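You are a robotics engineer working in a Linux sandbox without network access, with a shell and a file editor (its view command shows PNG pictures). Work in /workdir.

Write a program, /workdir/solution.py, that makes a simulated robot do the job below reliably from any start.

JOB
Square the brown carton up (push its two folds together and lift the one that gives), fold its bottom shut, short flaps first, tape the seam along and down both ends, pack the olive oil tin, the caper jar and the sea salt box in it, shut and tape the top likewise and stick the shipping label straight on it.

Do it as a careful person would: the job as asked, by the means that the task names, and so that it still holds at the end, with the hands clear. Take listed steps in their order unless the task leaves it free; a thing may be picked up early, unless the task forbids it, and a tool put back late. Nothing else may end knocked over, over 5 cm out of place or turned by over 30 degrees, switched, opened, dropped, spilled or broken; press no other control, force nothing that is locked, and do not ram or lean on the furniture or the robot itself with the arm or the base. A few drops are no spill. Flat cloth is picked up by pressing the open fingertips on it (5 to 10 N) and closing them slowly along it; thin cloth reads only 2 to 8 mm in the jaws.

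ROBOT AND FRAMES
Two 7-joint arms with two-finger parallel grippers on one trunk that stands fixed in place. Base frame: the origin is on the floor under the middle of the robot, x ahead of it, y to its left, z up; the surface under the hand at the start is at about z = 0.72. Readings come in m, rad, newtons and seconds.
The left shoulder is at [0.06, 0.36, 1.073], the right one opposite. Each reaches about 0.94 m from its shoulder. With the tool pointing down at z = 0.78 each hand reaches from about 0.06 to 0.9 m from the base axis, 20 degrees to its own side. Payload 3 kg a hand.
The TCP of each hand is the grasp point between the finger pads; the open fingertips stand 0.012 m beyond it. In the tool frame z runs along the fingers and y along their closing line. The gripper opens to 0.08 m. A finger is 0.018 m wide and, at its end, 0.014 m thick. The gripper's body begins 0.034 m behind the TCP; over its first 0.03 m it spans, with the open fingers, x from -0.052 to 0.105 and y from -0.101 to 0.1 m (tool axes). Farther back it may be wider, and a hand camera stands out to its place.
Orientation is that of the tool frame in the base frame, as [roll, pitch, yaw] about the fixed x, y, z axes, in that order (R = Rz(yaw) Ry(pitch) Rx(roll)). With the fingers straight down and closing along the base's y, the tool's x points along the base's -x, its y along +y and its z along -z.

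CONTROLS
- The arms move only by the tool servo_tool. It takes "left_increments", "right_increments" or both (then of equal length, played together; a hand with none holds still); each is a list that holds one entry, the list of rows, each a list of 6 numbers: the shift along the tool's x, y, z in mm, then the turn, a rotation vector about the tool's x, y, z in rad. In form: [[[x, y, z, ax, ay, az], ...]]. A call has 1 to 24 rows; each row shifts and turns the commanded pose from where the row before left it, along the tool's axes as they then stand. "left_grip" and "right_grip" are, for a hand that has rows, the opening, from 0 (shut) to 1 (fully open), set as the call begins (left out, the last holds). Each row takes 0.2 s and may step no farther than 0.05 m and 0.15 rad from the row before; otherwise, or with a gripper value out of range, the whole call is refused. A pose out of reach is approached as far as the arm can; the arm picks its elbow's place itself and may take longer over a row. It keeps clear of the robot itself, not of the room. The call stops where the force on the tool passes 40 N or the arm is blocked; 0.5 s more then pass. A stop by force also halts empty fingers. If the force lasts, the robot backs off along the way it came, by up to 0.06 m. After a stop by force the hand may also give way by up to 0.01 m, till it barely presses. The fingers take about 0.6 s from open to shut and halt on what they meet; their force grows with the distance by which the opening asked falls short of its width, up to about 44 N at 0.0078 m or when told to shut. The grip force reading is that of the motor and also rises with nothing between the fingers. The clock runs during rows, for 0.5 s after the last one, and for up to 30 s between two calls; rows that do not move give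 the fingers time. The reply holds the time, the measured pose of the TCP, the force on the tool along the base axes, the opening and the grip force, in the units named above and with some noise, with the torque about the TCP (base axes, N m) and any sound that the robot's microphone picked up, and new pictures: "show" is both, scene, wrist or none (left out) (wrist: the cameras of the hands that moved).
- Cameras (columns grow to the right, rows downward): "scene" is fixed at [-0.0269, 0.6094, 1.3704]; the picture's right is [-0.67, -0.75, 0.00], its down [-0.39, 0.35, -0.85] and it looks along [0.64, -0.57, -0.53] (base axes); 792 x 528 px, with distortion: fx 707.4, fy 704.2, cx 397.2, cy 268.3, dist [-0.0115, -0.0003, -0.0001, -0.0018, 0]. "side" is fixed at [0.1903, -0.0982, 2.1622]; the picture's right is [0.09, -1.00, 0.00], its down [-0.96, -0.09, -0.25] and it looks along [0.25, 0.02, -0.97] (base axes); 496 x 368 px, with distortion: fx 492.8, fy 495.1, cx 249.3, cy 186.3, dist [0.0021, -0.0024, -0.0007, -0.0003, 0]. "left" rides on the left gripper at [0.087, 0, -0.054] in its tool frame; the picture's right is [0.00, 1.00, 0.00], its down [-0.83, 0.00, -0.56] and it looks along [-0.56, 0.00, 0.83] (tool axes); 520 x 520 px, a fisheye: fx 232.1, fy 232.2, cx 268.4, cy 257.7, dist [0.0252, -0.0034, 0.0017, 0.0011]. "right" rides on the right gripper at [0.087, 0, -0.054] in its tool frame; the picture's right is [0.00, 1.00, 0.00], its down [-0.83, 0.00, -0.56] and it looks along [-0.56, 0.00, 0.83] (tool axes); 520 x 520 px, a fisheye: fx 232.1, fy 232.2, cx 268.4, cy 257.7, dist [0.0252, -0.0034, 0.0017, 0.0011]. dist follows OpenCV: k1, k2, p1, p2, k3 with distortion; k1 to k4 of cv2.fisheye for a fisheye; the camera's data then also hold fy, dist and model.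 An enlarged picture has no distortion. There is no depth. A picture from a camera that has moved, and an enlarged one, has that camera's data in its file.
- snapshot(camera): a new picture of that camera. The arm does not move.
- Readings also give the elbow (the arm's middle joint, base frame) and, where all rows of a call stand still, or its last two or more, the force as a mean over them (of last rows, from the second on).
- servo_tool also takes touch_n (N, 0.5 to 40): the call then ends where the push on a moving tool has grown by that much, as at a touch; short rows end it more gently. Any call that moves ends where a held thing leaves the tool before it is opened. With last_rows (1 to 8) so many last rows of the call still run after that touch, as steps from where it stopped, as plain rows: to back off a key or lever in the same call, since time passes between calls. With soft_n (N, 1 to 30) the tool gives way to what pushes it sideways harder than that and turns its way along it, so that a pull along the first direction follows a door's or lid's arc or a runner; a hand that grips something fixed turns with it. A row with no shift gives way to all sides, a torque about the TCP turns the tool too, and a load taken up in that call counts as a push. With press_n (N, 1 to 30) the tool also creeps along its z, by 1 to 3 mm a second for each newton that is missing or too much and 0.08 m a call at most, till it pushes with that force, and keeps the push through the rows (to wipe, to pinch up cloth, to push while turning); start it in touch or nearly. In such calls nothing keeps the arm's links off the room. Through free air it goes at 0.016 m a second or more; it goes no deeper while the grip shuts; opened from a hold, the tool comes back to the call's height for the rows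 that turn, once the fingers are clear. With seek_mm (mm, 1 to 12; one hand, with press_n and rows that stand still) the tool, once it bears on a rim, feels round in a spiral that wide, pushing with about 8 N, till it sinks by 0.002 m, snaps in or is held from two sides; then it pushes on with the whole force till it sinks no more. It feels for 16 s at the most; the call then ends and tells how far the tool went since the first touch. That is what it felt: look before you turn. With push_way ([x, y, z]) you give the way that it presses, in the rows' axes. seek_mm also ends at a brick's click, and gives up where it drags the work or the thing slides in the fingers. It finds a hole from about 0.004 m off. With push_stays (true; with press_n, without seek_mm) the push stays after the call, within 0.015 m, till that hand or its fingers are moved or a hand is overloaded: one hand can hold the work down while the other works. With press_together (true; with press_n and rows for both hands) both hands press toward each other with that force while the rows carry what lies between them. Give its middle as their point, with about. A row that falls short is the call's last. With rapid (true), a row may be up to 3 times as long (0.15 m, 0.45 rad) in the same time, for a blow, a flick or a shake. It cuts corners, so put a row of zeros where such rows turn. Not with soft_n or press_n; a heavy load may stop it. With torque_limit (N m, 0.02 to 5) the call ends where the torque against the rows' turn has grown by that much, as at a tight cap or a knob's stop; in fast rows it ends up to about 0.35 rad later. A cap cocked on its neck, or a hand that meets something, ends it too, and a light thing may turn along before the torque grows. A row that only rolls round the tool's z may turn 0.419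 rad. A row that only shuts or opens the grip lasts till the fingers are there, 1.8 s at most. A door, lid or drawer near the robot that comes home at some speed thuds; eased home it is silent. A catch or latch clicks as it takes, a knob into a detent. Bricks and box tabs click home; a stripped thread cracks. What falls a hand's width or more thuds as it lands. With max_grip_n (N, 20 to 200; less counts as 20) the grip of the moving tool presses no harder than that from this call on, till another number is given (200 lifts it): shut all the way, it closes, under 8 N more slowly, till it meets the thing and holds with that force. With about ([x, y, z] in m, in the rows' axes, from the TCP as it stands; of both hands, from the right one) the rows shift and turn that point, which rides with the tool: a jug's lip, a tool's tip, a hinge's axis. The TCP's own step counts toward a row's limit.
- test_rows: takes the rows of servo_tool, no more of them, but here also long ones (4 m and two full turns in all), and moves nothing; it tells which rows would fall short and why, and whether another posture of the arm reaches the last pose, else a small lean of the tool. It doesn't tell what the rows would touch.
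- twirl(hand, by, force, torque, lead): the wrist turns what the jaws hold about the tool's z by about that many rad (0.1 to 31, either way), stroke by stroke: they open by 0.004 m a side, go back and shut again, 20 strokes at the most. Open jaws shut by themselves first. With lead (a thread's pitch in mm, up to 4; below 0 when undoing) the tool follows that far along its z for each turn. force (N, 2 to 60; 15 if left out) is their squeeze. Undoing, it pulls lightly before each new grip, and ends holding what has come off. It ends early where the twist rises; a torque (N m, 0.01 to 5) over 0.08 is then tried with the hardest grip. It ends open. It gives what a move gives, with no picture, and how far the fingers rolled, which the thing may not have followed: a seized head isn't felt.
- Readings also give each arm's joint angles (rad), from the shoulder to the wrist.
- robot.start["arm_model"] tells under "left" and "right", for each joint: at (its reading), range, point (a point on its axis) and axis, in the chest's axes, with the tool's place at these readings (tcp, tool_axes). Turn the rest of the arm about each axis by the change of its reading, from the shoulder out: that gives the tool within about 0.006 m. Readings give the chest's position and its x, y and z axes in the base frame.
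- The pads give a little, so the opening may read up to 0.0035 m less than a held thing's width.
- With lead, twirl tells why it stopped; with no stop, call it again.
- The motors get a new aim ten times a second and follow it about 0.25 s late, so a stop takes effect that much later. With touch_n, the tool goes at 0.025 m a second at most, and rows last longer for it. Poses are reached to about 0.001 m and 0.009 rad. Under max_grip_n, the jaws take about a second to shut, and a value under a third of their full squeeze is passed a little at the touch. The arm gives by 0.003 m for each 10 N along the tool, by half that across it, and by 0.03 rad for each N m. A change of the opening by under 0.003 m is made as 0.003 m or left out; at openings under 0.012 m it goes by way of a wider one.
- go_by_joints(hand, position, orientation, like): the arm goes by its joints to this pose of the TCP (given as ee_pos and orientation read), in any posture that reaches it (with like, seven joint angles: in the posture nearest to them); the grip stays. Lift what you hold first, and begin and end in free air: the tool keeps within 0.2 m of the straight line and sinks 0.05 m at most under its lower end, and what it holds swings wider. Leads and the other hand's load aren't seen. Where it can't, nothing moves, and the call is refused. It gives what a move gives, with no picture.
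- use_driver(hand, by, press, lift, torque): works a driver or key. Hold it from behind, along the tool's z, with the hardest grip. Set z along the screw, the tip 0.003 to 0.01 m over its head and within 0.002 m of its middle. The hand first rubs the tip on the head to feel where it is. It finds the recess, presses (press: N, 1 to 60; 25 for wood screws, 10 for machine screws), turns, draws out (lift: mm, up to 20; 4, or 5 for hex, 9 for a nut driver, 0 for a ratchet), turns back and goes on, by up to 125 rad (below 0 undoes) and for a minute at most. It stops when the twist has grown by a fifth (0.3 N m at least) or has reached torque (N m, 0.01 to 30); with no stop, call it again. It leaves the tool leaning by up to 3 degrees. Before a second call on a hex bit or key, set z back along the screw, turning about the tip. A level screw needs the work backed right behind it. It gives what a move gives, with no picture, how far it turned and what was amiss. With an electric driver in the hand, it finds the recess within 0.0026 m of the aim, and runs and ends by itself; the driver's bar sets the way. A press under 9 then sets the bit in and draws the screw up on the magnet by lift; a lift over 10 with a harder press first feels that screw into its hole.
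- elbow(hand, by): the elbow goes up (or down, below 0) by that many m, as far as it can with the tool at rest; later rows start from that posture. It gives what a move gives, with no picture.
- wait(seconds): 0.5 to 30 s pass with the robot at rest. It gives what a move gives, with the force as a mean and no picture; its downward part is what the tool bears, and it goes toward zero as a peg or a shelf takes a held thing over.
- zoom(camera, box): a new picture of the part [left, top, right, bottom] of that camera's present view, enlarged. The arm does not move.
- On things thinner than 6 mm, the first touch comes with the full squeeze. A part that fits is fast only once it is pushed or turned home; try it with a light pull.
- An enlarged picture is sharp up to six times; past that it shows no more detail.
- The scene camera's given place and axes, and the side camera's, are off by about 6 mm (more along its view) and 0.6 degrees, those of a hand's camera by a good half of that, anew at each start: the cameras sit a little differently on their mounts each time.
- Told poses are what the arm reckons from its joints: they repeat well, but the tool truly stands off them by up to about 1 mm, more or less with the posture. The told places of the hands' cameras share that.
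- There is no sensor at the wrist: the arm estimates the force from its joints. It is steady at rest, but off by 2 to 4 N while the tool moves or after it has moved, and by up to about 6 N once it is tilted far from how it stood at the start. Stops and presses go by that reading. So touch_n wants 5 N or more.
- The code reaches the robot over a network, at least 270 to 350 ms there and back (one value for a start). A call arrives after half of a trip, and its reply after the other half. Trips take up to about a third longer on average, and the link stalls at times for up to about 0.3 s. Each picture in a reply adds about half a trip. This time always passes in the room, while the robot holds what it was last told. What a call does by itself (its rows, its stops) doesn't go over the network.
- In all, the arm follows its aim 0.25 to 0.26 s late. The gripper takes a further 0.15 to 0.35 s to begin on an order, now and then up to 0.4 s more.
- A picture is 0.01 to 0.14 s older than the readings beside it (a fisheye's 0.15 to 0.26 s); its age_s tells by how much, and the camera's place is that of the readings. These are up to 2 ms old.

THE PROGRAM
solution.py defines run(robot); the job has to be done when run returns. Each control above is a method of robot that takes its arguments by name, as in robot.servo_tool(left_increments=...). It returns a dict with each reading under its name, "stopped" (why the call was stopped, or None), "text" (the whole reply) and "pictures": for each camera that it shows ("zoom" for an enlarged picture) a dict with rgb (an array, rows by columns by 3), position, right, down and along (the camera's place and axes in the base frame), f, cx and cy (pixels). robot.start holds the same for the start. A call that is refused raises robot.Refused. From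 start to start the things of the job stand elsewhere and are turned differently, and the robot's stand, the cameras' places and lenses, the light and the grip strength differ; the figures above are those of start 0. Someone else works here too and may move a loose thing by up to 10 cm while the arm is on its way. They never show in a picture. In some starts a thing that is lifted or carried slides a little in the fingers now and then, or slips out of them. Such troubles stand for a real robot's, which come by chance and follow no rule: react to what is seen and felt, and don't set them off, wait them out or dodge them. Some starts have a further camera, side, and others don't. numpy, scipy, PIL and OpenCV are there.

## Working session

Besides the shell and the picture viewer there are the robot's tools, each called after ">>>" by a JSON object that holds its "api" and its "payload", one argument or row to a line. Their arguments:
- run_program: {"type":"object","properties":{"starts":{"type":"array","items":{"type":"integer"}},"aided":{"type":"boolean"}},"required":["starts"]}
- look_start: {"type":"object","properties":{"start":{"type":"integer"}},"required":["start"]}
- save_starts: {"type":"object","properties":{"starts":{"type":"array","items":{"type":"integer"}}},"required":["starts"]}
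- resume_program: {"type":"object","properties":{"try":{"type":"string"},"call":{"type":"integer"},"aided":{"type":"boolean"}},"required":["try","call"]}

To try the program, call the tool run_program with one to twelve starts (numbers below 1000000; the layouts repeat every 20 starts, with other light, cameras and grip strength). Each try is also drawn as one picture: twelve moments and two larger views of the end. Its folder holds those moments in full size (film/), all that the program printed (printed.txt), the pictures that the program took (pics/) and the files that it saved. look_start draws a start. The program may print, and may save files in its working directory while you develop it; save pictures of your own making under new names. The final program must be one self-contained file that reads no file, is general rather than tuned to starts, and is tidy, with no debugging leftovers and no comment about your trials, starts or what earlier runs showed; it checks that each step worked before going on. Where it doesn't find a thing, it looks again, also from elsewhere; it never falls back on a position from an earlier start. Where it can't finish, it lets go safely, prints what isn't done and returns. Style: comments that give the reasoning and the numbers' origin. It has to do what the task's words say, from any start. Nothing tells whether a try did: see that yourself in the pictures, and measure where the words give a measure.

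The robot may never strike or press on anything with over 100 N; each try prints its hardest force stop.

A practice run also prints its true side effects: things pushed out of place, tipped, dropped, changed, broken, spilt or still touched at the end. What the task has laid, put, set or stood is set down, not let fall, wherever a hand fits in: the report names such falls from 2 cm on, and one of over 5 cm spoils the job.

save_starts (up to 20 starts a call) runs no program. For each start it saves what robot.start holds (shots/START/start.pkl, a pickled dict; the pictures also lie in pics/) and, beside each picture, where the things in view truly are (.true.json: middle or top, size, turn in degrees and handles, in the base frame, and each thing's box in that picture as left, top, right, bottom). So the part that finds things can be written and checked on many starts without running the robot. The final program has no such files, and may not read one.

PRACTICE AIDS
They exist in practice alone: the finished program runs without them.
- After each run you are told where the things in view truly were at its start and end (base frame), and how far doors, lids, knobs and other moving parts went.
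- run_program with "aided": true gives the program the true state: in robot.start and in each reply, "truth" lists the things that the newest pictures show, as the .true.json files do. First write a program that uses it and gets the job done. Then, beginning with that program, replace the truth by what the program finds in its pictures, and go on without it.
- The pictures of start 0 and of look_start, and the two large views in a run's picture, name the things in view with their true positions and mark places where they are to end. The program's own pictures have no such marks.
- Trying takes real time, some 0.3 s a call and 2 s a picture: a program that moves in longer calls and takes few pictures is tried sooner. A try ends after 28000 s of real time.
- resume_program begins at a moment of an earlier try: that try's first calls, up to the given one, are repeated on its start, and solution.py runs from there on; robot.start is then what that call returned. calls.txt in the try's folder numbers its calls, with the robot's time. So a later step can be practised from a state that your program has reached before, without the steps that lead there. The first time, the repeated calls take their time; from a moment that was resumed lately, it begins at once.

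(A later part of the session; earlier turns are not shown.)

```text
start 132: the program ran to its end; ended at 1199 s after 507 calls; force stops 0; side effects: olive oil tin was let fall 2 cm into its place; picture: runs/081_start132/film.png
truly, at the start (base frame, m): brown carton middle [0.407, -0.108, 0.722], turned -105.0 degrees; olive oil tin middle [0.447, 0.099, 0.74], turned -6.0 degrees; brown carton inside top [0.364, -0.096, 0.793], turned -105.0 degrees; caper jar middle [0.635, 0.132, 0.753], turned -164.0 degrees; sea salt box middle [0.415, 0.229, 0.74], turned 17.0 degrees; shipping label middle [0.612, 0.018, 0.795], turned -97.0 degrees; yellow stopper middle [0.583, 0.315, 0.733], turned -90.0 degrees; blue lid middle [0.498, 0.315, 0.732], turned -90.0 degrees; green lid middle [0.413, 0.315, 0.732], turned -90.0 degrees; oil cruet middle [0.583, 0.39, 0.767], turned -90.0 degrees; salt pot middle [0.498, 0.39, 0.743], turned -90.0 degrees; label feeder middle [0.638, 0.014, 0.757], turned -97.0 degrees; carton leaflet middle [0.814, -0.293, 0.853], turned -85.0 degrees; red tape gun middle [0.52, -0.404, 0.749], turned 13.0 degrees; oregano pot middle [0.413, 0.39, 0.743], turned -90.0 degrees; black lid middle [0.328, 0.315, 0.732], turned -90.0 degrees
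truly, at the end (base frame, m): brown carton middle [0.422, -0.115, 0.772], turned 15.0 degrees; olive oil tin middle [0.468, -0.177, 0.747], turned 15.0 degrees; brown carton inside top [0.44, -0.185, 0.728], turned 15.0 degrees; caper jar middle [0.375, -0.207, 0.76], turned 137.0 degrees; sea salt box middle [0.448, -0.184, 0.787], turned 14.0 degrees; shipping label middle [0.437, -0.149, 0.825], turned -75.0 degrees; brown carton front top flap middle [0.431, -0.15, 0.823], turned to 90.2 degrees (shut 90.0, open 0.0); brown carton back top flap middle [0.451, -0.219, 0.823], turned to 90.2 degrees (shut 90.0, open 0.0); brown carton left top flap middle [0.372, -0.202, 0.819], turned to 89.9 degrees (shut 90.0, open 0.0); brown carton right top flap middle [0.51, -0.167, 0.819], turned to 89.9 degrees (shut 90.0, open 0.0); brown carton back wall middle [0.46, -0.254, 0.772], turned to 90.9 degrees (shut 90.0, open 0.0); brown carton left wall middle [0.338, -0.212, 0.772], turned to 89.1 degrees (shut 90.0, open 0.0); brown carton right wall middle [0.545, -0.158, 0.772], turned to 89.1 degrees (shut 90.0, open 0.0); red tape gun middle [0.52, -0.401, 0.749], turned 14.0 degrees; brown carton front bottom flap middle [0.431, -0.15, 0.722], turned to 90.0 degrees (shut 90.0, open 0.0); brown carton back bottom flap middle [0.451, -0.219, 0.722], turned to 90.0 degrees (shut 90.0, open 0.0)
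truly, parts that move: brown carton back top flap turns from 90 (shut) to 0 (open) degrees: 0 at the start, -137.7 to 90.3 on the way, 90.2 at the end; brown carton right top flap turns from 90 (shut) to 0 (open) degrees: -0 at the start, -3.8 to 97.3 on the way, 89.9 at the end; brown carton back wall turns from 90 (shut) to 0 (open) degrees: 178 at the start, 81.1 to 178 on the way, 90.9 at the end; brown carton right wall turns from 90 (shut) to 0 (open) degrees: 2 at the start, 2 to 98.9 on the way, 89.1 at the end; brown carton front top flap turns from 90 (shut) to 0 (open) degrees: 0 at the start, -144 to 90.3 on the way, 90.2 at the end; brown carton back bottom flap turns from 90 (shut) to 0 (open) degrees: 0 at the start, -1.3 to 90.4 on the way, 90 at the end; brown carton right bottom flap turns from 90 (shut) to 0 (open) degrees: -0 at the start, -0 to 141.6 on the way, 89.7 at the end; brown carton left top flap turns from 90 (shut) to 0 (open) degrees: 0 at the start, -1.3 to 106.9 on the way, 89.9 at the end

start 134: the program ran to its end; ended at 1221 s after 506 calls; force stops 0; side effects: none; picture: runs/081_start134/film.png
truly, at the start (base frame, m): brown carton middle [0.484, -0.116, 0.722], turned -90.0 degrees; olive oil tin middle [0.385, 0.138, 0.74], turned -69.0 degrees; brown carton inside top [0.439, -0.116, 0.793], turned -90.0 degrees; caper jar middle [0.311, -0.002, 0.753], turned 151.0 degrees; sea salt box middle [0.618, 0.133, 0.74], turned 62.0 degrees; shipping label middle [0.669, -0.01, 0.795], turned -77.0 degrees; yellow stopper middle [0.583, 0.265, 0.733], turned -90.0 degrees; oil cruet middle [0.583, 0.34, 0.767], turned -90.0 degrees; brown carton back top flap middle [0.571, -0.255, 0.731],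 turned to 0.0 degrees (shut 90.0, open 0.0); blue lid middle [0.498, 0.265, 0.732], turned -90.0 degrees; label feeder middle [0.695, -0.005, 0.757], turned -77.0 degrees; brown carton back wall middle [0.484, -0.256, 0.731], turned to 178.0 degrees (shut 90.0, open 0.0); brown carton right top flap middle [0.567, -0.29, 0.724], turned to -0.0 degrees (shut 90.0, open 0.0); tray leaflet middle [0.807, 0.43, 0.853], turned -90.0 degrees; salt pot middle [0.498, 0.34, 0.743], turned -90.0 degrees; brown carton right wall middle [0.485, -0.291, 0.724], turned to 2.0 degrees (shut 90.0, open 0.0)
truly, at the end (base frame, m): brown carton middle [0.411, -0.147, 0.772], turned 1.0 degrees; olive oil tin middle [0.435, -0.217, 0.746], turned -179.0 degrees; brown carton inside top [0.412, -0.218, 0.728], turned 1.0 degrees; caper jar middle [0.342, -0.221, 0.76], turned 79.0 degrees; sea salt box middle [0.418, -0.219, 0.786], turned -180.0 degrees; shipping label middle [0.414, -0.185, 0.825], turned -89.0 degrees; brown carton front top flap middle [0.411, -0.182, 0.823], turned to 90.2 degrees (shut 90.0, open 0.0); brown carton back top flap middle [0.415, -0.254, 0.823], turned to 90.2 degrees (shut 90.0, open 0.0); brown carton left top flap middle [0.342, -0.219, 0.819], turned to 89.9 degrees (shut 90.0, open 0.0); brown carton right top flap middle [0.484, -0.218, 0.819], turned to 89.9 degrees (shut 90.0, open 0.0); brown carton back wall middle [0.415, -0.29, 0.772], turned to 90.9 degrees (shut 90.0, open 0.0); brown carton left wall middle [0.306, -0.22, 0.772], turned to 89.1 degrees (shut 90.0, open 0.0); brown carton right wall middle [0.52, -0.217, 0.772], turned to 89.1 degrees (shut 90.0, open 0.0); red tape gun middle [0.48, -0.459, 0.749], turned 10.0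 degrees; brown carton left bottom flap middle [0.342, -0.219, 0.725], turned to 89.7 degrees (shut 90.0, open 0.0); brown carton front bottom flap middle [0.411, -0.182, 0.722], turned to 90.0 degrees (shut 90.0, open 0.0)
truly, parts that move: brown carton back top flap turns from 90 (shut) to 0 (open) degrees: 0 at the start, -139.5 to 90.4 on the way, 90.2 at the end; brown carton back wall turns from 90 (shut) to 0 (open) degrees: 178 at the start, 81.6 to 178 on the way, 90.9 at the end; brown carton right top flap turns from 90 (shut) to 0 (open) degrees: -0 at the start, -3.9 to 98.4 on the way, 89.9 at the end; brown carton right wall turns from 90 (shut) to 0 (open) degrees: 2 at the start, 2 to 98.4 on the way, 89.1 at the end; brown carton back bottom flap turns from 90 (shut) to 0 (open) degrees: 0 at the start, -1.3 to 90.3 on the way, 90 at the end; brown carton right bottom flap turns from 90 (shut) to 0 (open) degrees: -0 at the start, -0 to 141.8 on the way, 89.7 at the end; brown carton front top flap turns from 90 (shut) to 0 (open) degrees: 0 at the start, -142.6 to 90.4 on the way, 90.2 at the end; brown carton left top flap turns from 90 (shut) to 0 (open) degrees: 0 at the start, -3.4 to 108.2 on the way, 89.9 at the end

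start 136: the program ran to its end; ended at 1075 s after 452 calls; force stops 0; side effects: none; picture: runs/081_start136/film.png
truly, at the start (base frame, m): brown carton middle [0.446, -0.229, 0.722], turned -87.0 degrees; olive oil tin middle [0.398, -0.017, 0.74], turned -57.0 degrees; brown carton inside top [0.402, -0.232, 0.793], turned -87.0 degrees; caper jar middle [0.521, -0.054, 0.753], turned -48.0 degrees; sea salt box middle [0.545, 0.041, 0.74], turned 94.0 degrees; shipping label middle [0.666, -0.083, 0.795], turned -110.0 degrees; brown carton back wall middle [0.455, -0.369, 0.731], turned to 178.0 degrees (shut 90.0, open 0.0); brown carton back top flap middle [0.541, -0.363, 0.731], turned to 0.0 degrees (shut 90.0, open 0.0); yellow stopper middle [0.633, 0.165, 0.733], turned -90.0 degrees; oil cruet middle [0.633, 0.24, 0.767], turned -90.0 degrees; brown carton back bottom flap middle [0.369, -0.374, 0.731], turned to 0.0 degrees (shut 90.0, open 0.0); blue lid middle [0.548, 0.165, 0.732], turned -90.0 degrees; salt pot middle [0.548, 0.24, 0.743], turned -90.0 degrees; label feeder middle [0.69, -0.092, 0.757], turned -110.0 degrees; red tape gun middle [0.559, -0.566, 0.749], turned 8.0 degrees; brown carton front top flap middle [0.533, -0.224, 0.722], turned to 0.0 degrees (shut 90.0, open 0.0)
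truly, at the end (base frame, m): brown carton middle [0.477, -0.218, 0.772], turned -5.0 degrees; olive oil tin middle [0.5, -0.294, 0.747], turned -5.0 degrees; brown carton inside top [0.47, -0.289, 0.728], turned -5.0 degrees; caper jar middle [0.404, -0.284, 0.76], turned -158.0 degrees; sea salt box middle [0.479, -0.292, 0.787], turned -4.0 degrees; shipping label middle [0.48, -0.255, 0.825], turned -95.0 degrees; brown carton back top flap middle [0.469, -0.325, 0.823], turned to 90.2 degrees (shut 90.0, open 0.0); brown carton front top flap middle [0.474, -0.253, 0.823], turned to 90.2 degrees (shut 90.0, open 0.0); brown carton right top flap middle [0.542, -0.296, 0.819], turned to 89.9 degrees (shut 90.0, open 0.0); brown carton left top flap middle [0.401, -0.282, 0.819], turned to 89.9 degrees (shut 90.0, open 0.0); brown carton back wall middle [0.466, -0.361, 0.772], turned to 91.0 degrees (shut 90.0, open 0.0); brown carton right wall middle [0.578, -0.299, 0.772], turned to 89.0 degrees (shut 90.0, open 0.0); brown carton left wall middle [0.365, -0.28, 0.772], turned to 89.0 degrees (shut 90.0, open 0.0); brown carton left bottom flap middle [0.401, -0.282, 0.725], turned to 89.7 degrees (shut 90.0, open 0.0); brown carton back bottom flap middle [0.469, -0.325, 0.722], turned to 90.0 degrees (shut 90.0, open 0.0); brown carton front bottom flap middle [0.474, -0.253, 0.722], turned to 90.0 degrees (shut 90.0, open 0.0)
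truly, parts that move: brown carton back wall turns from 90 (shut) to 0 (open) degrees: 178 at the start, 81.4 to 178 on the way, 91 at the end; brown carton back top flap turns from 90 (shut) to 0 (open) degrees: 0 at the start, -138.8 to 90.4 on the way, 90.2 at the end; brown carton back bottom flap turns from 90 (shut) to 0 (open) degrees: 0 at the start, -1.4 to 90.4 on the way, 90 at the end; brown carton front top flap turns from 90 (shut) to 0 (open) degrees: 0 at the start, -142.8 to 90.3 on the way, 90.2 at the end; brown carton left top flap turns from 90 (shut) to 0 (open) degrees: 0 at the start, -0.1 to 106.5 on the way, 89.9 at the end; brown carton left wall turns from 90 (shut) to 0 (open) degrees: 2 at the start, 2 to 98.6 on the way, 89 at the end; brown carton front bottom flap turns from 90 (shut) to 0 (open) degrees: 0 at the start, -0.7 to 90.3 on the way, 90 at the end; brown carton left bottom flap turns from 90 (shut) to 0 (open) degrees: 0 at the start, 0 to 143.9 on the way, 89.7 at the end

start 137: the program ran to its end; ended at 1163 s after 487 calls; force stops 0; side effects: none; picture: runs/081_start137/film.png
truly, at the start (base frame, m): brown carton middle [0.487, -0.196, 0.722], turned -123.0 degrees; olive oil tin middle [0.383, 0.035, 0.74], turned -125.0 degrees; brown carton inside top [0.45, -0.172, 0.793], turned -123.0 degrees; caper jar middle [0.539, -0.012, 0.753], turned 19.0 degrees; sea salt box middle [0.648, 0.044, 0.74], turned -102.0 degrees; shipping label middle [0.743, -0.061, 0.795], turned -85.0 degrees; brown carton back wall middle [0.411, -0.313, 0.731], turned to 178.0 degrees (shut 90.0, open 0.0); oil cruet middle [0.633, 0.29, 0.767], turned -90.0 degrees; yellow stopper middle [0.633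, 0.215, 0.733], turned -90.0 degrees; brown carton left wall middle [0.506, -0.166, 0.728], turned to 2.0 degrees (shut 90.0, open 0.0); brown carton back top flap middle [0.483, -0.36, 0.731], turned to 0.0 degrees (shut 90.0, open 0.0); brown carton front top flap middle [0.56, -0.243, 0.722], turned to 0.0 degrees (shut 90.0, open 0.0); brown carton left top flap middle [0.575, -0.211, 0.728], turned to 0.0 degrees (shut 90.0, open 0.0); brown carton back bottom flap middle [0.339, -0.266, 0.731], turned to 0.0 degrees (shut 90.0, open 0.0); brown carton right wall middle [0.392, -0.343, 0.724], turned to 2.0 degrees (shut 90.0, open 0.0); brown carton front bottom flap middle [0.415, -0.149, 0.722], turned to 0.0 degrees (shut 90.0, open 0.0)
truly, at the end (base frame, m): brown carton middle [0.449, -0.153, 0.772], turned -5.0 degrees; olive oil tin middle [0.472, -0.229, 0.747], turned -5.0 degrees; brown carton inside top [0.443, -0.224, 0.728], turned -5.0 degrees; caper jar middle [0.373, -0.219, 0.76], turned -61.0 degrees; sea salt box middle [0.45, -0.225, 0.787], turned -4.0 degrees; shipping label middle [0.454, -0.19, 0.825], turned -94.0 degrees; brown carton front top flap middle [0.446, -0.188, 0.823], turned to 90.2 degrees (shut 90.0, open 0.0); brown carton back top flap middle [0.442, -0.26, 0.823], turned to 90.2 degrees (shut 90.0, open 0.0); brown carton left top flap middle [0.373, -0.218, 0.819], turned to 89.9 degrees (shut 90.0, open 0.0); brown carton right top flap middle [0.515, -0.231, 0.819], turned to 89.9 degrees (shut 90.0, open 0.0); brown carton back wall middle [0.439, -0.296, 0.772], turned to 90.9 degrees (shut 90.0, open 0.0); brown carton right wall middle [0.55, -0.233, 0.772], turned to 89.1 degrees (shut 90.0, open 0.0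); brown carton left wall middle [0.337, -0.216, 0.772], turned to 89.1 degrees (shut 90.0, open 0.0); brown carton left bottom flap middle [0.373, -0.218, 0.725], turned to 89.7 degrees (shut 90.0, open 0.0); brown carton front bottom flap middle [0.446, -0.188, 0.722], turned to 90.0 degrees (shut 90.0, open 0.0); brown carton back bottom flap middle [0.442, -0.26, 0.722], turned to 90.0 degrees (shut 90.0, open 0.0)
truly, parts that move: brown carton back wall turns from 90 (shut) to 0 (open) degrees: 178 at the start, 81.7 to 178 on the way, 90.9 at the end; brown carton left wall turns from 90 (shut) to 0 (open) degrees: 2 at the start, 2 to 98.4 on the way, 89.1 at the end; brown carton back top flap turns from 90 (shut) to 0 (open) degrees: 0 at the start, -140.4 to 90.4 on the way, 90.2 at the end; brown carton front top flap turns from 90 (shut) to 0 (open) degrees: 0 at the start, -144 to 90.3 on the way, 90.2 at the end; brown carton left top flap turns from 90 (shut) to 0 (open) degrees: 0 at the start, -2.2 to 107.4 on the way, 89.9 at the end; brown carton back bottom flap turns from 90 (shut) to 0 (open) degrees: 0 at the start, -1.3 to 90.4 on the way, 90 at the end; brown carton right wall turns from 90 (shut) to 0 (open) degrees: 2 at the start, 2 to 98.3 on the way, 89.1 at the end; brown carton front bottom flap turns from 90 (shut) to 0 (open) degrees: 0 at the start, -0.2 to 90.4 on the way, 90 at the end

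start 138: the program ran to its end; ended at 1159 s after 477 calls; force stops 0; side effects: none; picture: runs/081_start138/film.png
truly, at the start (base frame, m): brown carton middle [0.416, -0.123, 0.722], turned -92.0 degrees; olive oil tin middle [0.368, 0.081, 0.74], turned 61.0 degrees; brown carton inside top [0.372, -0.121, 0.793], turned -92.0 degrees; caper jar middle [0.513, 0.087, 0.753], turned 38.0 degrees; sea salt box middle [0.616, 0.091, 0.74], turned -162.0 degrees; shipping label middle [0.647, -0.029, 0.795], turned -95.0 degrees; brown carton back top flap middle [0.498, -0.265, 0.731], turned to 0.0 degrees (shut 90.0, open 0.0); brown carton right top flap middle [0.492, -0.3, 0.724], turned to -0.0 degrees (shut 90.0, open 0.0); carton leaflet middle [0.792, -0.326, 0.853], turned -91.0 degrees; red tape gun middle [0.481, -0.463, 0.749], turned 10.0 degrees; brown carton back wall middle [0.411, -0.262, 0.731], turned to 178.0 degrees (shut 90.0, open 0.0); brown carton right wall middle [0.41, -0.298, 0.724], turned to 2.0 degrees (shut 90.0, open 0.0); brown carton front top flap middle [0.503, -0.126, 0.722], turned to 0.0 degrees (shut 90.0, open 0.0); blue lid middle [0.498, 0.265, 0.732], turned -90.0 degrees; oil cruet middle [0.583, 0.34, 0.767], turned -90.0 degrees; yellow stopper middle [0.583, 0.265, 0.733], turned -90.0 degrees
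truly, at the end (base frame, m): brown carton middle [0.408, -0.112, 0.772], turned 2.0 degrees; olive oil tin middle [0.434, -0.18, 0.746], turned -180.0 degrees; brown carton inside top [0.411, -0.183, 0.728], turned 2.0 degrees; caper jar middle [0.339, -0.188, 0.76], turned -22.0 degrees; sea salt box middle [0.415, -0.183, 0.785], turned 0.0 degrees; shipping label middle [0.41, -0.148, 0.825], turned -88.0 degrees; brown carton back top flap middle [0.414, -0.22, 0.823], turned to 90.2 degrees (shut 90.0, open 0.0); brown carton front top flap middle [0.409, -0.147, 0.823], turned to 90.2 degrees (shut 90.0, open 0.0); brown carton right top flap middle [0.483, -0.181, 0.819], turned to 89.9 degrees (shut 90.0, open 0.0); brown carton left top flap middle [0.34, -0.186, 0.819], turned to 89.9 degrees (shut 90.0, open 0.0); brown carton back wall middle [0.415, -0.255, 0.772], turned to 90.7 degrees (shut 90.0, open 0.0); brown carton right wall middle [0.518, -0.179, 0.772], turned to 89.3 degrees (shut 90.0, open 0.0); brown carton left wall middle [0.305, -0.188, 0.772], turned to 89.3 degrees (shut 90.0, open 0.0); brown carton back bottom flap middle [0.414, -0.22, 0.722], turned to 90.0 degrees (shut 90.0, open 0.0); brown carton left bottom flap middle [0.34, -0.186, 0.725], turned to 89.7 degrees (shut 90.0, open 0.0); brown carton front bottom flap middle [0.409, -0.147, 0.722], turned to 90.0 degrees (shut 90.0, open 0.0)
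truly, parts that move: brown carton back top flap turns from 90 (shut) to 0 (open) degrees: 0 at the start, -138.6 to 90.3 on the way, 90.2 at the end; brown carton right top flap turns from 90 (shut) to 0 (open) degrees: -0 at the start, -3.9 to 98.5 on the way, 89.9 at the end; brown carton back wall turns from 90 (shut) to 0 (open) degrees: 178 at the start, 81.5 to 178 on the way, 90.7 at the end; brown carton right wall turns from 90 (shut) to 0 (open) degrees: 2 at the start, 2 to 98.5 on the way, 89.3 at the end; brown carton front top flap turns from 90 (shut) to 0 (open) degrees: 0 at the start, -144.3 to 90.3 on the way, 90.2 at the end; brown carton back bottom flap turns from 90 (shut) to 0 (open) degrees: 0 at the start, -1.2 to 90.3 on the way, 90 at the end; brown carton right bottom flap turns from 90 (shut) to 0 (open) degrees: -0 at the start, -0 to 147.6 on the way, 89.7 at the end; brown carton left top flap turns from 90 (shut) to 0 (open) degrees: 0 at the start, -3.7 to 107 on the way, 89.9 at the end

start 139: the program ran to its end; ended at 1124 s after 484 calls; force stops 0; side effects: none; picture: runs/081_start139/film.png
truly, at the start (base frame, m): brown carton middle [0.547, -0.127, 0.722], turned -88.0 degrees; olive oil tin middle [0.511, 0.083, 0.74], turned -105.0 degrees; brown carton inside top [0.502, -0.129, 0.793], turned -88.0 degrees; caper jar middle [0.617, 0.115, 0.753], turned -128.0 degrees; sea salt box middle [0.771, 0.121, 0.74], turned 164.0 degrees; shipping label middle [0.763, -0.112, 0.795], turned -107.0 degrees; brown carton back wall middle [0.551, -0.267, 0.731], turned to 178.0 degrees (shut 90.0, open 0.0); brown carton back bottom flap middle [0.464, -0.27, 0.731], turned to 0.0 degrees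 (shut 90.0, open 0.0); brown carton right wall middle [0.552, -0.302, 0.724], turned to 2.0 degrees (shut 90.0, open 0.0); brown carton back top flap middle [0.637, -0.265, 0.731], turned to 0.0 degrees (shut 90.0, open 0.0); brown carton right bottom flap middle [0.469, -0.305, 0.724], turned to -0.0 degrees (shut 90.0, open 0.0); brown carton right top flap middle [0.634, -0.3, 0.724], turned to -0.0 degrees (shut 90.0, open 0.0); brown carton front bottom flap middle [0.461, -0.13, 0.722], turned to 0.0 degrees (shut 90.0, open 0.0); brown carton left wall middle [0.546, -0.092, 0.728], turned to 2.0 degrees (shut 90.0, open 0.0); green lid middle [0.563, 0.265, 0.732], turned -90.0 degrees; brown carton left bottom flap middle [0.463, -0.094, 0.728], turned to 0.0 degrees (shut 90.0, open 0.0)
truly, at the end (base frame, m): brown carton middle [0.482, -0.202, 0.772], turned 39.0 degrees; olive oil tin middle [0.545, -0.241, 0.746], turned -141.0 degrees; brown carton inside top [0.528, -0.258, 0.728], turned 39.0 degrees; sea salt box middle [0.529, -0.252, 0.785], turned -141.0 degrees; shipping label middle [0.51, -0.226, 0.825], turned -50.0 degrees; brown carton back top flap middle [0.552, -0.284, 0.823], turned to 90.2 degrees (shut 90.0, open 0.0); brown carton front top flap middle [0.505, -0.23, 0.823], turned to 90.2 degrees (shut 90.0, open 0.0); brown carton right top flap middle [0.584, -0.212, 0.819], turned to 89.9 degrees (shut 90.0, open 0.0); brown carton left top flap middle [0.473, -0.302, 0.819], turned to 89.9 degrees (shut 90.0, open 0.0); brown carton back wall middle [0.575, -0.312, 0.772], turned to 90.9 degrees (shut 90.0, open 0.0); brown carton right wall middle [0.611, -0.189, 0.772], turned to 89.1 degrees (shut 90.0, open 0.0); red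 tape gun middle [0.594, -0.458, 0.749], turned 9.0 degrees; brown carton left wall middle [0.446, -0.325, 0.772], turned to 89.1 degrees (shut 90.0, open 0.0); brown carton back bottom flap middle [0.552, -0.284, 0.722], turned to 90.0 degrees (shut 90.0, open 0.0); brown carton front bottom flap middle [0.505, -0.23, 0.722], turned to 90.0 degrees (shut 90.0, open 0.0); brown carton left bottom flap middle [0.473, -0.302, 0.725], turned to 89.7 degrees (shut 90.0, open 0.0)
truly, parts that move: brown carton back wall turns from 90 (shut) to 0 (open) degrees: 178 at the start, 81.8 to 178 on the way, 90.9 at the end; brown carton back bottom flap turns from 90 (shut) to 0 (open) degrees: 0 at the start, -1.3 to 90.3 on the way, 90 at the end; brown carton right wall turns from 90 (shut) to 0 (open) degrees: 2 at the start, 2 to 98.2 on the way, 89.1 at the end; brown carton back top flap turns from 90 (shut) to 0 (open) degrees: 0 at the start, -138.8 to 90.3 on the way, 90.2 at the end; brown carton right bottom flap turns from 90 (shut) to 0 (open) degrees: -0 at the start, -0 to 151.5 on the way, 89.7 at the end; brown carton right top flap turns from 90 (shut) to 0 (open) degrees: -0 at the start, -3.9 to 96.9 on the way, 89.9 at the end; brown carton front bottom flap turns from 90 (shut) to 0 (open) degrees: 0 at the start, -0.7 to 90.4 on the way, 90 at the end; brown carton left wall turns from 90 (shut) to 0 (open) degrees: 2 at the start, 2 to 98.2 on the way, 89.1 at the end

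start 121: the program ran to its end; ended at 1187 s after 505 calls; force stops 0; side effects: none; picture: runs/081_start121/film.png
truly, at the start (base frame, m): brown carton middle [0.524, -0.131, 0.722], turned -102.0 degrees; olive oil tin middle [0.454, 0.08, 0.74], turned -110.0 degrees; brown carton inside top [0.481, -0.121, 0.793], turned -102.0 degrees; caper jar middle [0.764, 0.087, 0.753], turned 89.0 degrees; sea salt box middle [0.608, 0.108, 0.74], turned -26.0 degrees; shipping label middle [0.711, -0.043, 0.795], turned -76.0 degrees; green lid middle [0.513, 0.265, 0.732], turned -90.0 degrees; blue lid middle [0.598, 0.265, 0.732], turned -90.0 degrees; black lid middle [0.428, 0.265, 0.732], turned -90.0 degrees; oregano pot middle [0.513, 0.34, 0.743], turned -90.0 degrees; salt pot middle [0.598, 0.34, 0.743], turned -90.0 degrees; yellow stopper middle [0.683, 0.265, 0.733], turned -90.0 degrees; brown carton back wall middle [0.495, -0.267, 0.731], turned to 178.0 degrees (shut 90.0, open 0.0); brown carton back bottom flap middle [0.411, -0.25, 0.731], turned to 0.0 degrees (shut 90.0, open 0.0); oil cruet middle [0.683, 0.34, 0.767], turned -90.0 degrees; brown carton right wall middle [0.488, -0.302, 0.724], turned to 2.0 degrees (shut 90.0, open 0.0)
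truly, at the end (base frame, m): brown carton middle [0.445, -0.178, 0.772], turned 4.0 degrees; olive oil tin middle [0.475, -0.248, 0.747], turned 5.0 degrees; brown carton inside top [0.449, -0.25, 0.728], turned 4.0 degrees; caper jar middle [0.38, -0.254, 0.76], turned 16.0 degrees; sea salt box middle [0.459, -0.25, 0.787], turned -176.0 degrees; shipping label middle [0.449, -0.215, 0.825], turned -86.0 degrees; brown carton front top flap middle [0.447, -0.214, 0.823], turned to 90.2 degrees (shut 90.0, open 0.0); brown carton back top flap middle [0.453, -0.286, 0.823], turned to 90.2 degrees (shut 90.0, open 0.0); brown carton left top flap middle [0.379, -0.254, 0.819], turned to 89.9 degrees (shut 90.0, open 0.0); brown carton right top flap middle [0.521, -0.246, 0.819], turned to 89.9 degrees (shut 90.0, open 0.0); brown carton back wall middle [0.456, -0.322, 0.772], turned to 90.8 degrees (shut 90.0, open 0.0); brown carton left wall middle [0.344, -0.257, 0.772], turned to 89.2 degrees (shut 90.0, open 0.0); brown carton right wall middle [0.557, -0.243, 0.772], turned to 89.2 degrees (shut 90.0, open 0.0); red tape gun middle [0.534, -0.462, 0.749], turned 10.0 degrees; brown carton left bottom flap middle [0.379, -0.254, 0.725], turned to 89.7 degrees (shut 90.0, open 0.0); brown carton front bottom flap middle [0.447, -0.214, 0.722], turned to 90.0 degrees (shut 90.0, open 0.0)
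truly, parts that move: brown carton back wall turns from 90 (shut) to 0 (open) degrees: 178 at the start, 81.8 to 178 on the way, 90.8 at the end; brown carton back bottom flap turns from 90 (shut) to 0 (open) degrees: 0 at the start, -1.3 to 90.3 on the way, 90 at the end; brown carton right wall turns from 90 (shut) to 0 (open) degrees: 2 at the start, 2 to 98.2 on the way, 89.2 at the end; brown carton back top flap turns from 90 (shut) to 0 (open) degrees: 0 at the start, -139.3 to 90.3 on the way, 90.2 at the end; brown carton right top flap turns from 90 (shut) to 0 (open) degrees: -0 at the start, -3.9 to 98.4 on the way, 89.9 at the end; brown carton front top flap turns from 90 (shut) to 0 (open) degrees: 0 at the start, -140.5 to 90.3 on the way, 90.2 at the end; brown carton right bottom flap turns from 90 (shut) to 0 (open) degrees: -0 at the start, -0 to 139.1 on the way, 89.7 at the end; brown carton left top flap turns from 90 (shut) to 0 (open) degrees: 0 at the start, -2.9 to 107.3 on the way, 89.9 at the end

start 122: the program ran to its end; ended at 1330 s after 563 calls; force stops 0; side effects: none; picture: runs/081_start122/film.png
truly, at the start (base frame, m): brown carton middle [0.532, -0.028, 0.722], turned -72.0 degrees; olive oil tin middle [0.485, 0.247, 0.74], turned 9.0 degrees; brown carton inside top [0.49, -0.042, 0.793], turned -72.0 degrees; caper jar middle [0.587, 0.157, 0.753], turned -26.0 degrees; sea salt box middle [0.831, 0.198, 0.74], turned 160.0 degrees; shipping label middle [0.747, 0.074, 0.795], turned -87.0 degrees; brown carton back bottom flap middle [0.493, -0.188, 0.731], turned to 0.0 degrees (shut 90.0, open 0.0); brown carton back wall middle [0.575, -0.161, 0.731], turned to 178.0 degrees (shut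 90.0, open 0.0); green lid middle [0.563, 0.365, 0.732], turned -90.0 degrees; blue lid middle [0.648, 0.365, 0.732], turned -90.0 degrees; brown carton front bottom flap middle [0.45, -0.054, 0.722], turned to 0.0 degrees (shut 90.0, open 0.0); brown carton back top flap middle [0.657, -0.135, 0.731], turned to 0.0 degrees (shut 90.0, open 0.0); oregano pot middle [0.563, 0.44, 0.743], turned -90.0 degrees; black lid middle [0.478, 0.365, 0.732], turned -90.0 degrees; brown carton left bottom flap middle [0.443, -0.02, 0.728], turned to 0.0 degrees (shut 90.0, open 0.0); salt pot middle [0.648, 0.44, 0.743], turned -90.0 degrees
truly, at the end (base frame, m): brown carton middle [0.474, -0.189, 0.772], turned 40.0 degrees; olive oil tin middle [0.543, -0.224, 0.747], turned 40.0 degrees; caper jar middle [0.466, -0.288, 0.76], turned -61.0 degrees; sea salt box middle [0.527, -0.239, 0.787], turned -139.0 degrees; shipping label middle [0.502, -0.215, 0.825], turned -49.0 degrees; brown carton front top flap middle [0.497, -0.216, 0.823], turned to 89.3 degrees (shut 90.0, open 0.0); brown carton back top flap middle [0.546, -0.27, 0.823], turned to 89.4 degrees (shut 90.0, open 0.0); brown carton right top flap middle [0.576, -0.197, 0.819], turned to 89.6 degrees (shut 90.0, open 0.0); brown carton left top flap middle [0.467, -0.289, 0.819], turned to 89.6 degrees (shut 90.0, open 0.0); brown carton back wall middle [0.569, -0.297, 0.772], turned to 91.0 degrees (shut 90.0, open 0.0); red tape gun middle [0.633, -0.361, 0.749], turned 13.0 degrees; brown carton right wall middle [0.603, -0.174, 0.772], turned to 89.0 degrees (shut 90.0, open 0.0); brown carton left wall middle [0.44, -0.312, 0.772], turned to 89.0 degrees (shut 90.0, open 0.0); brown carton front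 bottom flap middle [0.497, -0.216, 0.722], turned to 90.0 degrees (shut 90.0, open 0.0); brown carton back bottom flap middle [0.546, -0.27, 0.722], turned to 90.0 degrees (shut 90.0, open 0.0); brown carton left bottom flap middle [0.467, -0.289, 0.725], turned to 89.7 degrees (shut 90.0, open 0.0)
truly, parts that move: brown carton back bottom flap turns from 90 (shut) to 0 (open) degrees: 0 at the start, -1.3 to 90.4 on the way, 90 at the end; brown carton back wall turns from 90 (shut) to 0 (open) degrees: 178 at the start, 81.1 to 178 on the way, 91 at the end; brown carton front bottom flap turns from 90 (shut) to 0 (open) degrees: 0 at the start, -0.2 to 90.3 on the way, 90 at the end; brown carton back top flap turns from 90 (shut) to 0 (open) degrees: 0 at the start, -139.7 to 90.3 on the way, 89.4 at the end; brown carton left bottom flap turns from 90 (shut) to 0 (open) degrees: 0 at the start, 0 to 147.7 on the way, 89.7 at the end; brown carton left wall turns from 90 (shut) to 0 (open) degrees: 2 at the start, 2 to 98.9 on the way, 89 at the end; brown carton left top flap turns from 90 (shut) to 0 (open) degrees: 0 at the start, -1.2 to 106.2 on the way, 89.6 at the end; brown carton front top flap turns from 90 (shut) to 0 (open) degrees: 0 at the start, -142.6 to 90.3 on the way, 89.3 at the end

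start 125: the program ran to its end; ended at 555 s after 270 calls; force stops 0; side effects: none; picture: runs/081_start125/film.png
truly, at the start (base frame, m): brown carton middle [0.518, -0.125, 0.722], turned -90.0 degrees; olive oil tin middle [0.422, 0.161, 0.74], turned -37.0 degrees; brown carton inside top [0.473, -0.125, 0.793], turned -90.0 degrees; caper jar middle [0.596, 0.136, 0.753], turned -19.0 degrees; sea salt box middle [0.755, 0.088, 0.74], turned -98.0 degrees; shipping label middle [0.743, -0.045, 0.795], turned -90.0 degrees; brown carton back top flap middle [0.604, -0.265, 0.731], turned to 0.0 degrees (shut 90.0, open 0.0); brown carton back wall middle [0.518, -0.265, 0.731], turned to 178.0 degrees (shut 90.0, open 0.0); brown carton right top flap middle [0.6, -0.3, 0.724], turned to -0.0 degrees (shut 90.0, open 0.0); brown carton right wall middle [0.518, -0.3, 0.724], turned to 2.0 degrees (shut 90.0, open 0.0); brown carton front top flap middle [0.604, -0.125, 0.722], turned to 0.0 degrees (shut 90.0, open 0.0); brown carton left top flap middle [0.6, -0.09, 0.728], turned to 0.0 degrees (shut 90.0, open 0.0); brown carton back bottom flap middle [0.432, -0.265, 0.731], turned to 0.0 degrees (shut 90.0, open 0.0); brown carton left wall middle [0.518, -0.09, 0.728], turned to 2.0 degrees (shut 90.0, open 0.0); brown carton right bottom flap middle [0.436, -0.3, 0.724], turned to -0.0 degrees (shut 90.0, open 0.0); brown carton front bottom flap middle [0.432, -0.125, 0.722], turned to 0.0 degrees (shut 90.0, open 0.0)
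truly, at the end (base frame, m): brown carton middle [0.422, -0.148, 0.768], turned 33.0 degrees; olive oil tin middle [0.422, 0.161, 0.74], turned -37.0 degrees; brown carton inside top [0.467, -0.218, 0.754], turned 33.0 degrees; caper jar middle [0.596, 0.136, 0.753], turned -19.0 degrees; sea salt box middle [0.755, 0.088, 0.74], turned -98.0 degrees; shipping label middle [0.743, -0.045, 0.795], turned -90.0 degrees; brown carton back top flap middle [0.479, -0.229, 0.902], turned to 1.3 degrees (shut 90.0, open 0.0); brown carton right top flap middle [0.532, -0.118, 0.871], turned to 0.1 degrees (shut 90.0, open 0.0); brown carton front top flap middle [0.404, -0.121, 0.848], turned to 1.0 degrees (shut 90.0, open 0.0); brown carton left top flap middle [0.352, -0.234, 0.871], turned to 0.1 degrees (shut 90.0, open 0.0); brown carton back wall middle [0.497, -0.257, 0.823], turned to 91.8 degrees (shut 90.0, open 0.0); brown carton right wall middle [0.549, -0.145, 0.795], turned to 88.2 degrees (shut 90.0, open 0.0); red tape gun middle [0.571, -0.279, 0.749], turned -140.0 degrees; brown carton left wall middle [0.37, -0.261, 0.795], turned to 88.2 degrees (shut 90.0, open 0.0); brown carton right bottom flap middle [0.529, -0.18, 0.753], turned to 89.9 degrees (shut 90.0, open 0.0); brown carton back bottom flap middle [0.49, -0.246, 0.763], turned to 90.2 degrees (shut 90.0, open 0.0)
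truly, parts that move: brown carton back top flap turns from 90 (shut) to 0 (open) degrees: 0 at the start, -2.1 to 1.9 on the way, 1.3 at the end; brown carton back wall turns from 90 (shut) to 0 (open) degrees: 178 at the start, 81.5 to 178 on the way, 91.8 at the end; brown carton right top flap turns from 90 (shut) to 0 (open) degrees: -0 at the start, -4 to 8.8 on the way, 0.1 at the end; brown carton right wall turns from 90 (shut) to 0 (open) degrees: 2 at the start, 2 to 98.5 on the way, 88.2 at the end; brown carton front top flap turns from 90 (shut) to 0 (open) degrees: 0 at the start, 0 to 3.8 on the way, 1 at the end; brown carton left top flap turns from 90 (shut) to 0 (open) degrees: 0 at the start, 0 to 0.1 on the way, 0.1 at the end; brown carton back bottom flap turns from 90 (shut) to 0 (open) degrees: 0 at the start, -1.3 to 90.3 on the way, 90.2 at the end; brown carton left wall turns from 90 (shut) to 0 (open) degrees: 2 at the start, 2 to 98.5 on the way, 88.2 at the end
```

```bash
cd /workdir/dev; ./G 81 124 129 125 | cut -c1-190
```

```text
== 081_start124
[1] #8
  #30 FORCE right (-8,-29,3)
[5] #86
  #118 moved red tape gun (594,-363,749)->(593,-363,789) yaw7.0 tilt0
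  #120 moved red tape gun (593,-363,789)->(594,-363,1049) yaw7.0 tilt0
  gun lifted handle (-14.4,-0.1,0.6) centre (86.3,16.9,0.5) ff20 o22.1
  #124 moved red tape gun (594,-363,1049)->(603,16,1032) yaw-136.0 tilt90
  gun after handle (-16.6,0.4,-0.5) centre (83.5,17.5,1.1) ff20 o22.1
  tape (1.000,0.010,0.066) v156l
shutting and taping the bottom: the tape covers 100% of the seam and runs 10 mm down one end
  TROUBLE1 #157 shut_and_tape:2345
  tape (1.000,0.010,0.066) v173l
  #187 moved red tape gun (603,16,1032)->(593,-361,749) yaw7.0 tilt0
  #194 moved red tape gun (593,-361,749)->(592,-360,789) yaw8.0 tilt0
  #196 moved red tape gun (592,-360,789)->(591,-361,1049) yaw8.0 tilt0
  #200 moved red tape gun (591,-361,1049)->(604,15,1033) yaw-137.0 tilt90
  tape (1.000,0.010,0.066) v232l
  tape (1.000,0.010,0.066) v249l
  #263 moved red tape gun (604,15,1033)->(593,-361,749) yaw7.0 tilt0
  #270 moved red tape gun (593,-361,749)->(592,-359,789) yaw8.0 tilt0
  #272 moved red tape gun (592,-359,789)->(591,-361,1048) yaw8.0 tilt0
  #276 moved red tape gun (591,-361,1048)->(605,14,1036) yaw-138.0 tilt90
  tape (1.000,0.010,0.066) v308l
  tape (1.000,0.010,0.066) v325l
  #339 moved red tape gun (605,14,1036)->(595,-357,749) yaw8.0 tilt0
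  #346 moved red tape gun (595,-357,749)->(595,-357,789) yaw8.0 tilt1
  #348 moved red tape gun (595,-357,789)->(595,-357,1049) yaw8.0 tilt1
  #352 moved red tape gun (595,-357,1049)->(605,15,1032) yaw-137.0 tilt90
  tape (1.000,0.010,0.066) v384l
FAILED #390 Trouble('shutting and taping the bottom failed 4 times')
run:2562 do:1597
== 081_start125
[5] #98
  #130 moved red tape gun (552,-476,749)->(552,-474,789) yaw10.0 tilt0
  #132 moved red tape gun (552,-474,789)->(550,-475,1049) yaw10.0 tilt0
  gun lifted handle (-15.7,-0.5,0.2) centre (84.0,17.0,-0.0) ff45 o22.0
  #136 moved red tape gun (550,-475,1049)->(656,-72,1035) yaw-141.0 tilt90
  gun after handle (-16.2,0.9,0.0) centre (84.0,17.1,-0.4) ff45 o22.0
  #159 servo heard: thud | stopped in row 5 (right hand): the held thing left the tool; the commanded pose is now the measured one
shutting and taping the bottom: stopped in row 5 (right hand): the held thing left the tool; the commanded pose is now the measured one
  TROUBLE1 #159 shut_and_tape:2342 put_gun:2248 go:421 move:410
  #167 moved red tape gun (656,-72,1035)->(548,-243,749) yaw-128.0 tilt0
  tape (1.000,0.066,0.066) v175l
The tape gun is not back in its place: the hand does not fit at the tape gun
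  TROUBLE2 #181 fetch_gun:2171
[6] #186
  #199 moved red tape gun (548,-243,749)->(554,-247,749) yaw-134.0 tilt0
[7] #212
  #230 moved red tape gun (554,-248,749)->(571,-279,749) yaw-140.0 tilt0
standing it on its bottom: the carton is not as expected
  TROUBLE3 #231 stand_up:2019 see_carton:1679
standing it on its bottom: the carton is nowhere to be seen
  TROUBLE4 #242 find_carton:1696
FAILED #267 Trouble('standing it on its bottom failed 4 times')
run:2562 do:1597
== 081_start129
[1] #8
  #31 moved caper jar (403,-58,753)->(376,-35,753) yaw128.0 tilt0
[4] #107
moving it to where it is taped: the carton seems to have been moved
  TROUBLE1 #110 shift_to_station:2045 hover:1714 check_carton:2524 check_carton:1710
[5] #134
  #166 moved red tape gun (502,-576,749)->(502,-576,789) yaw10.0 tilt0
  #168 moved red tape gun (502,-576,789)->(501,-576,1049) yaw10.0 tilt0
  gun lifted handle (-17.0,0.4,-0.2) centre (83.6,18.0,-0.4) ff42 o22.1
  #172 moved red tape gun (501,-576,1049)->(652,-64,1036) yaw-144.0 tilt90
  gun after handle (-16.6,0.7,-0.2) centre (83.6,17.6,-0.6) ff42 o22.1
  tape (1.000,0.066,0.066) v205l
[7] #231
  #256 moved caper jar (376,-35,753)->(345,41,753) yaw82.0 tilt0
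[9] #282
  #305 moved olive oil tin (466,73,740)->(466,-186,746) yaw-136.0 tilt3
[10] #306
  #309 moved red tape gun (652,-64,1036)->(502,-574,749) yaw11.0 tilt0
  #315 moved caper jar (345,41,753)->(388,-45,753) yaw83.0 tilt0
  refit v315l None  a0.00 d0.0
packing the caper jar: the caper jar has been moved
  TROUBLE2 #315 <lambda>:2410 pack:1854 take:1786
  plan_pick None  0.0s
packing the caper jar: there is no room (plan_pick)
  TROUBLE3 #335 <lambda>:2410 pack:1847 cleared:1760
FAILED #380 Trouble('packing the caper jar failed 4 times')
run:2562 do:1597
```

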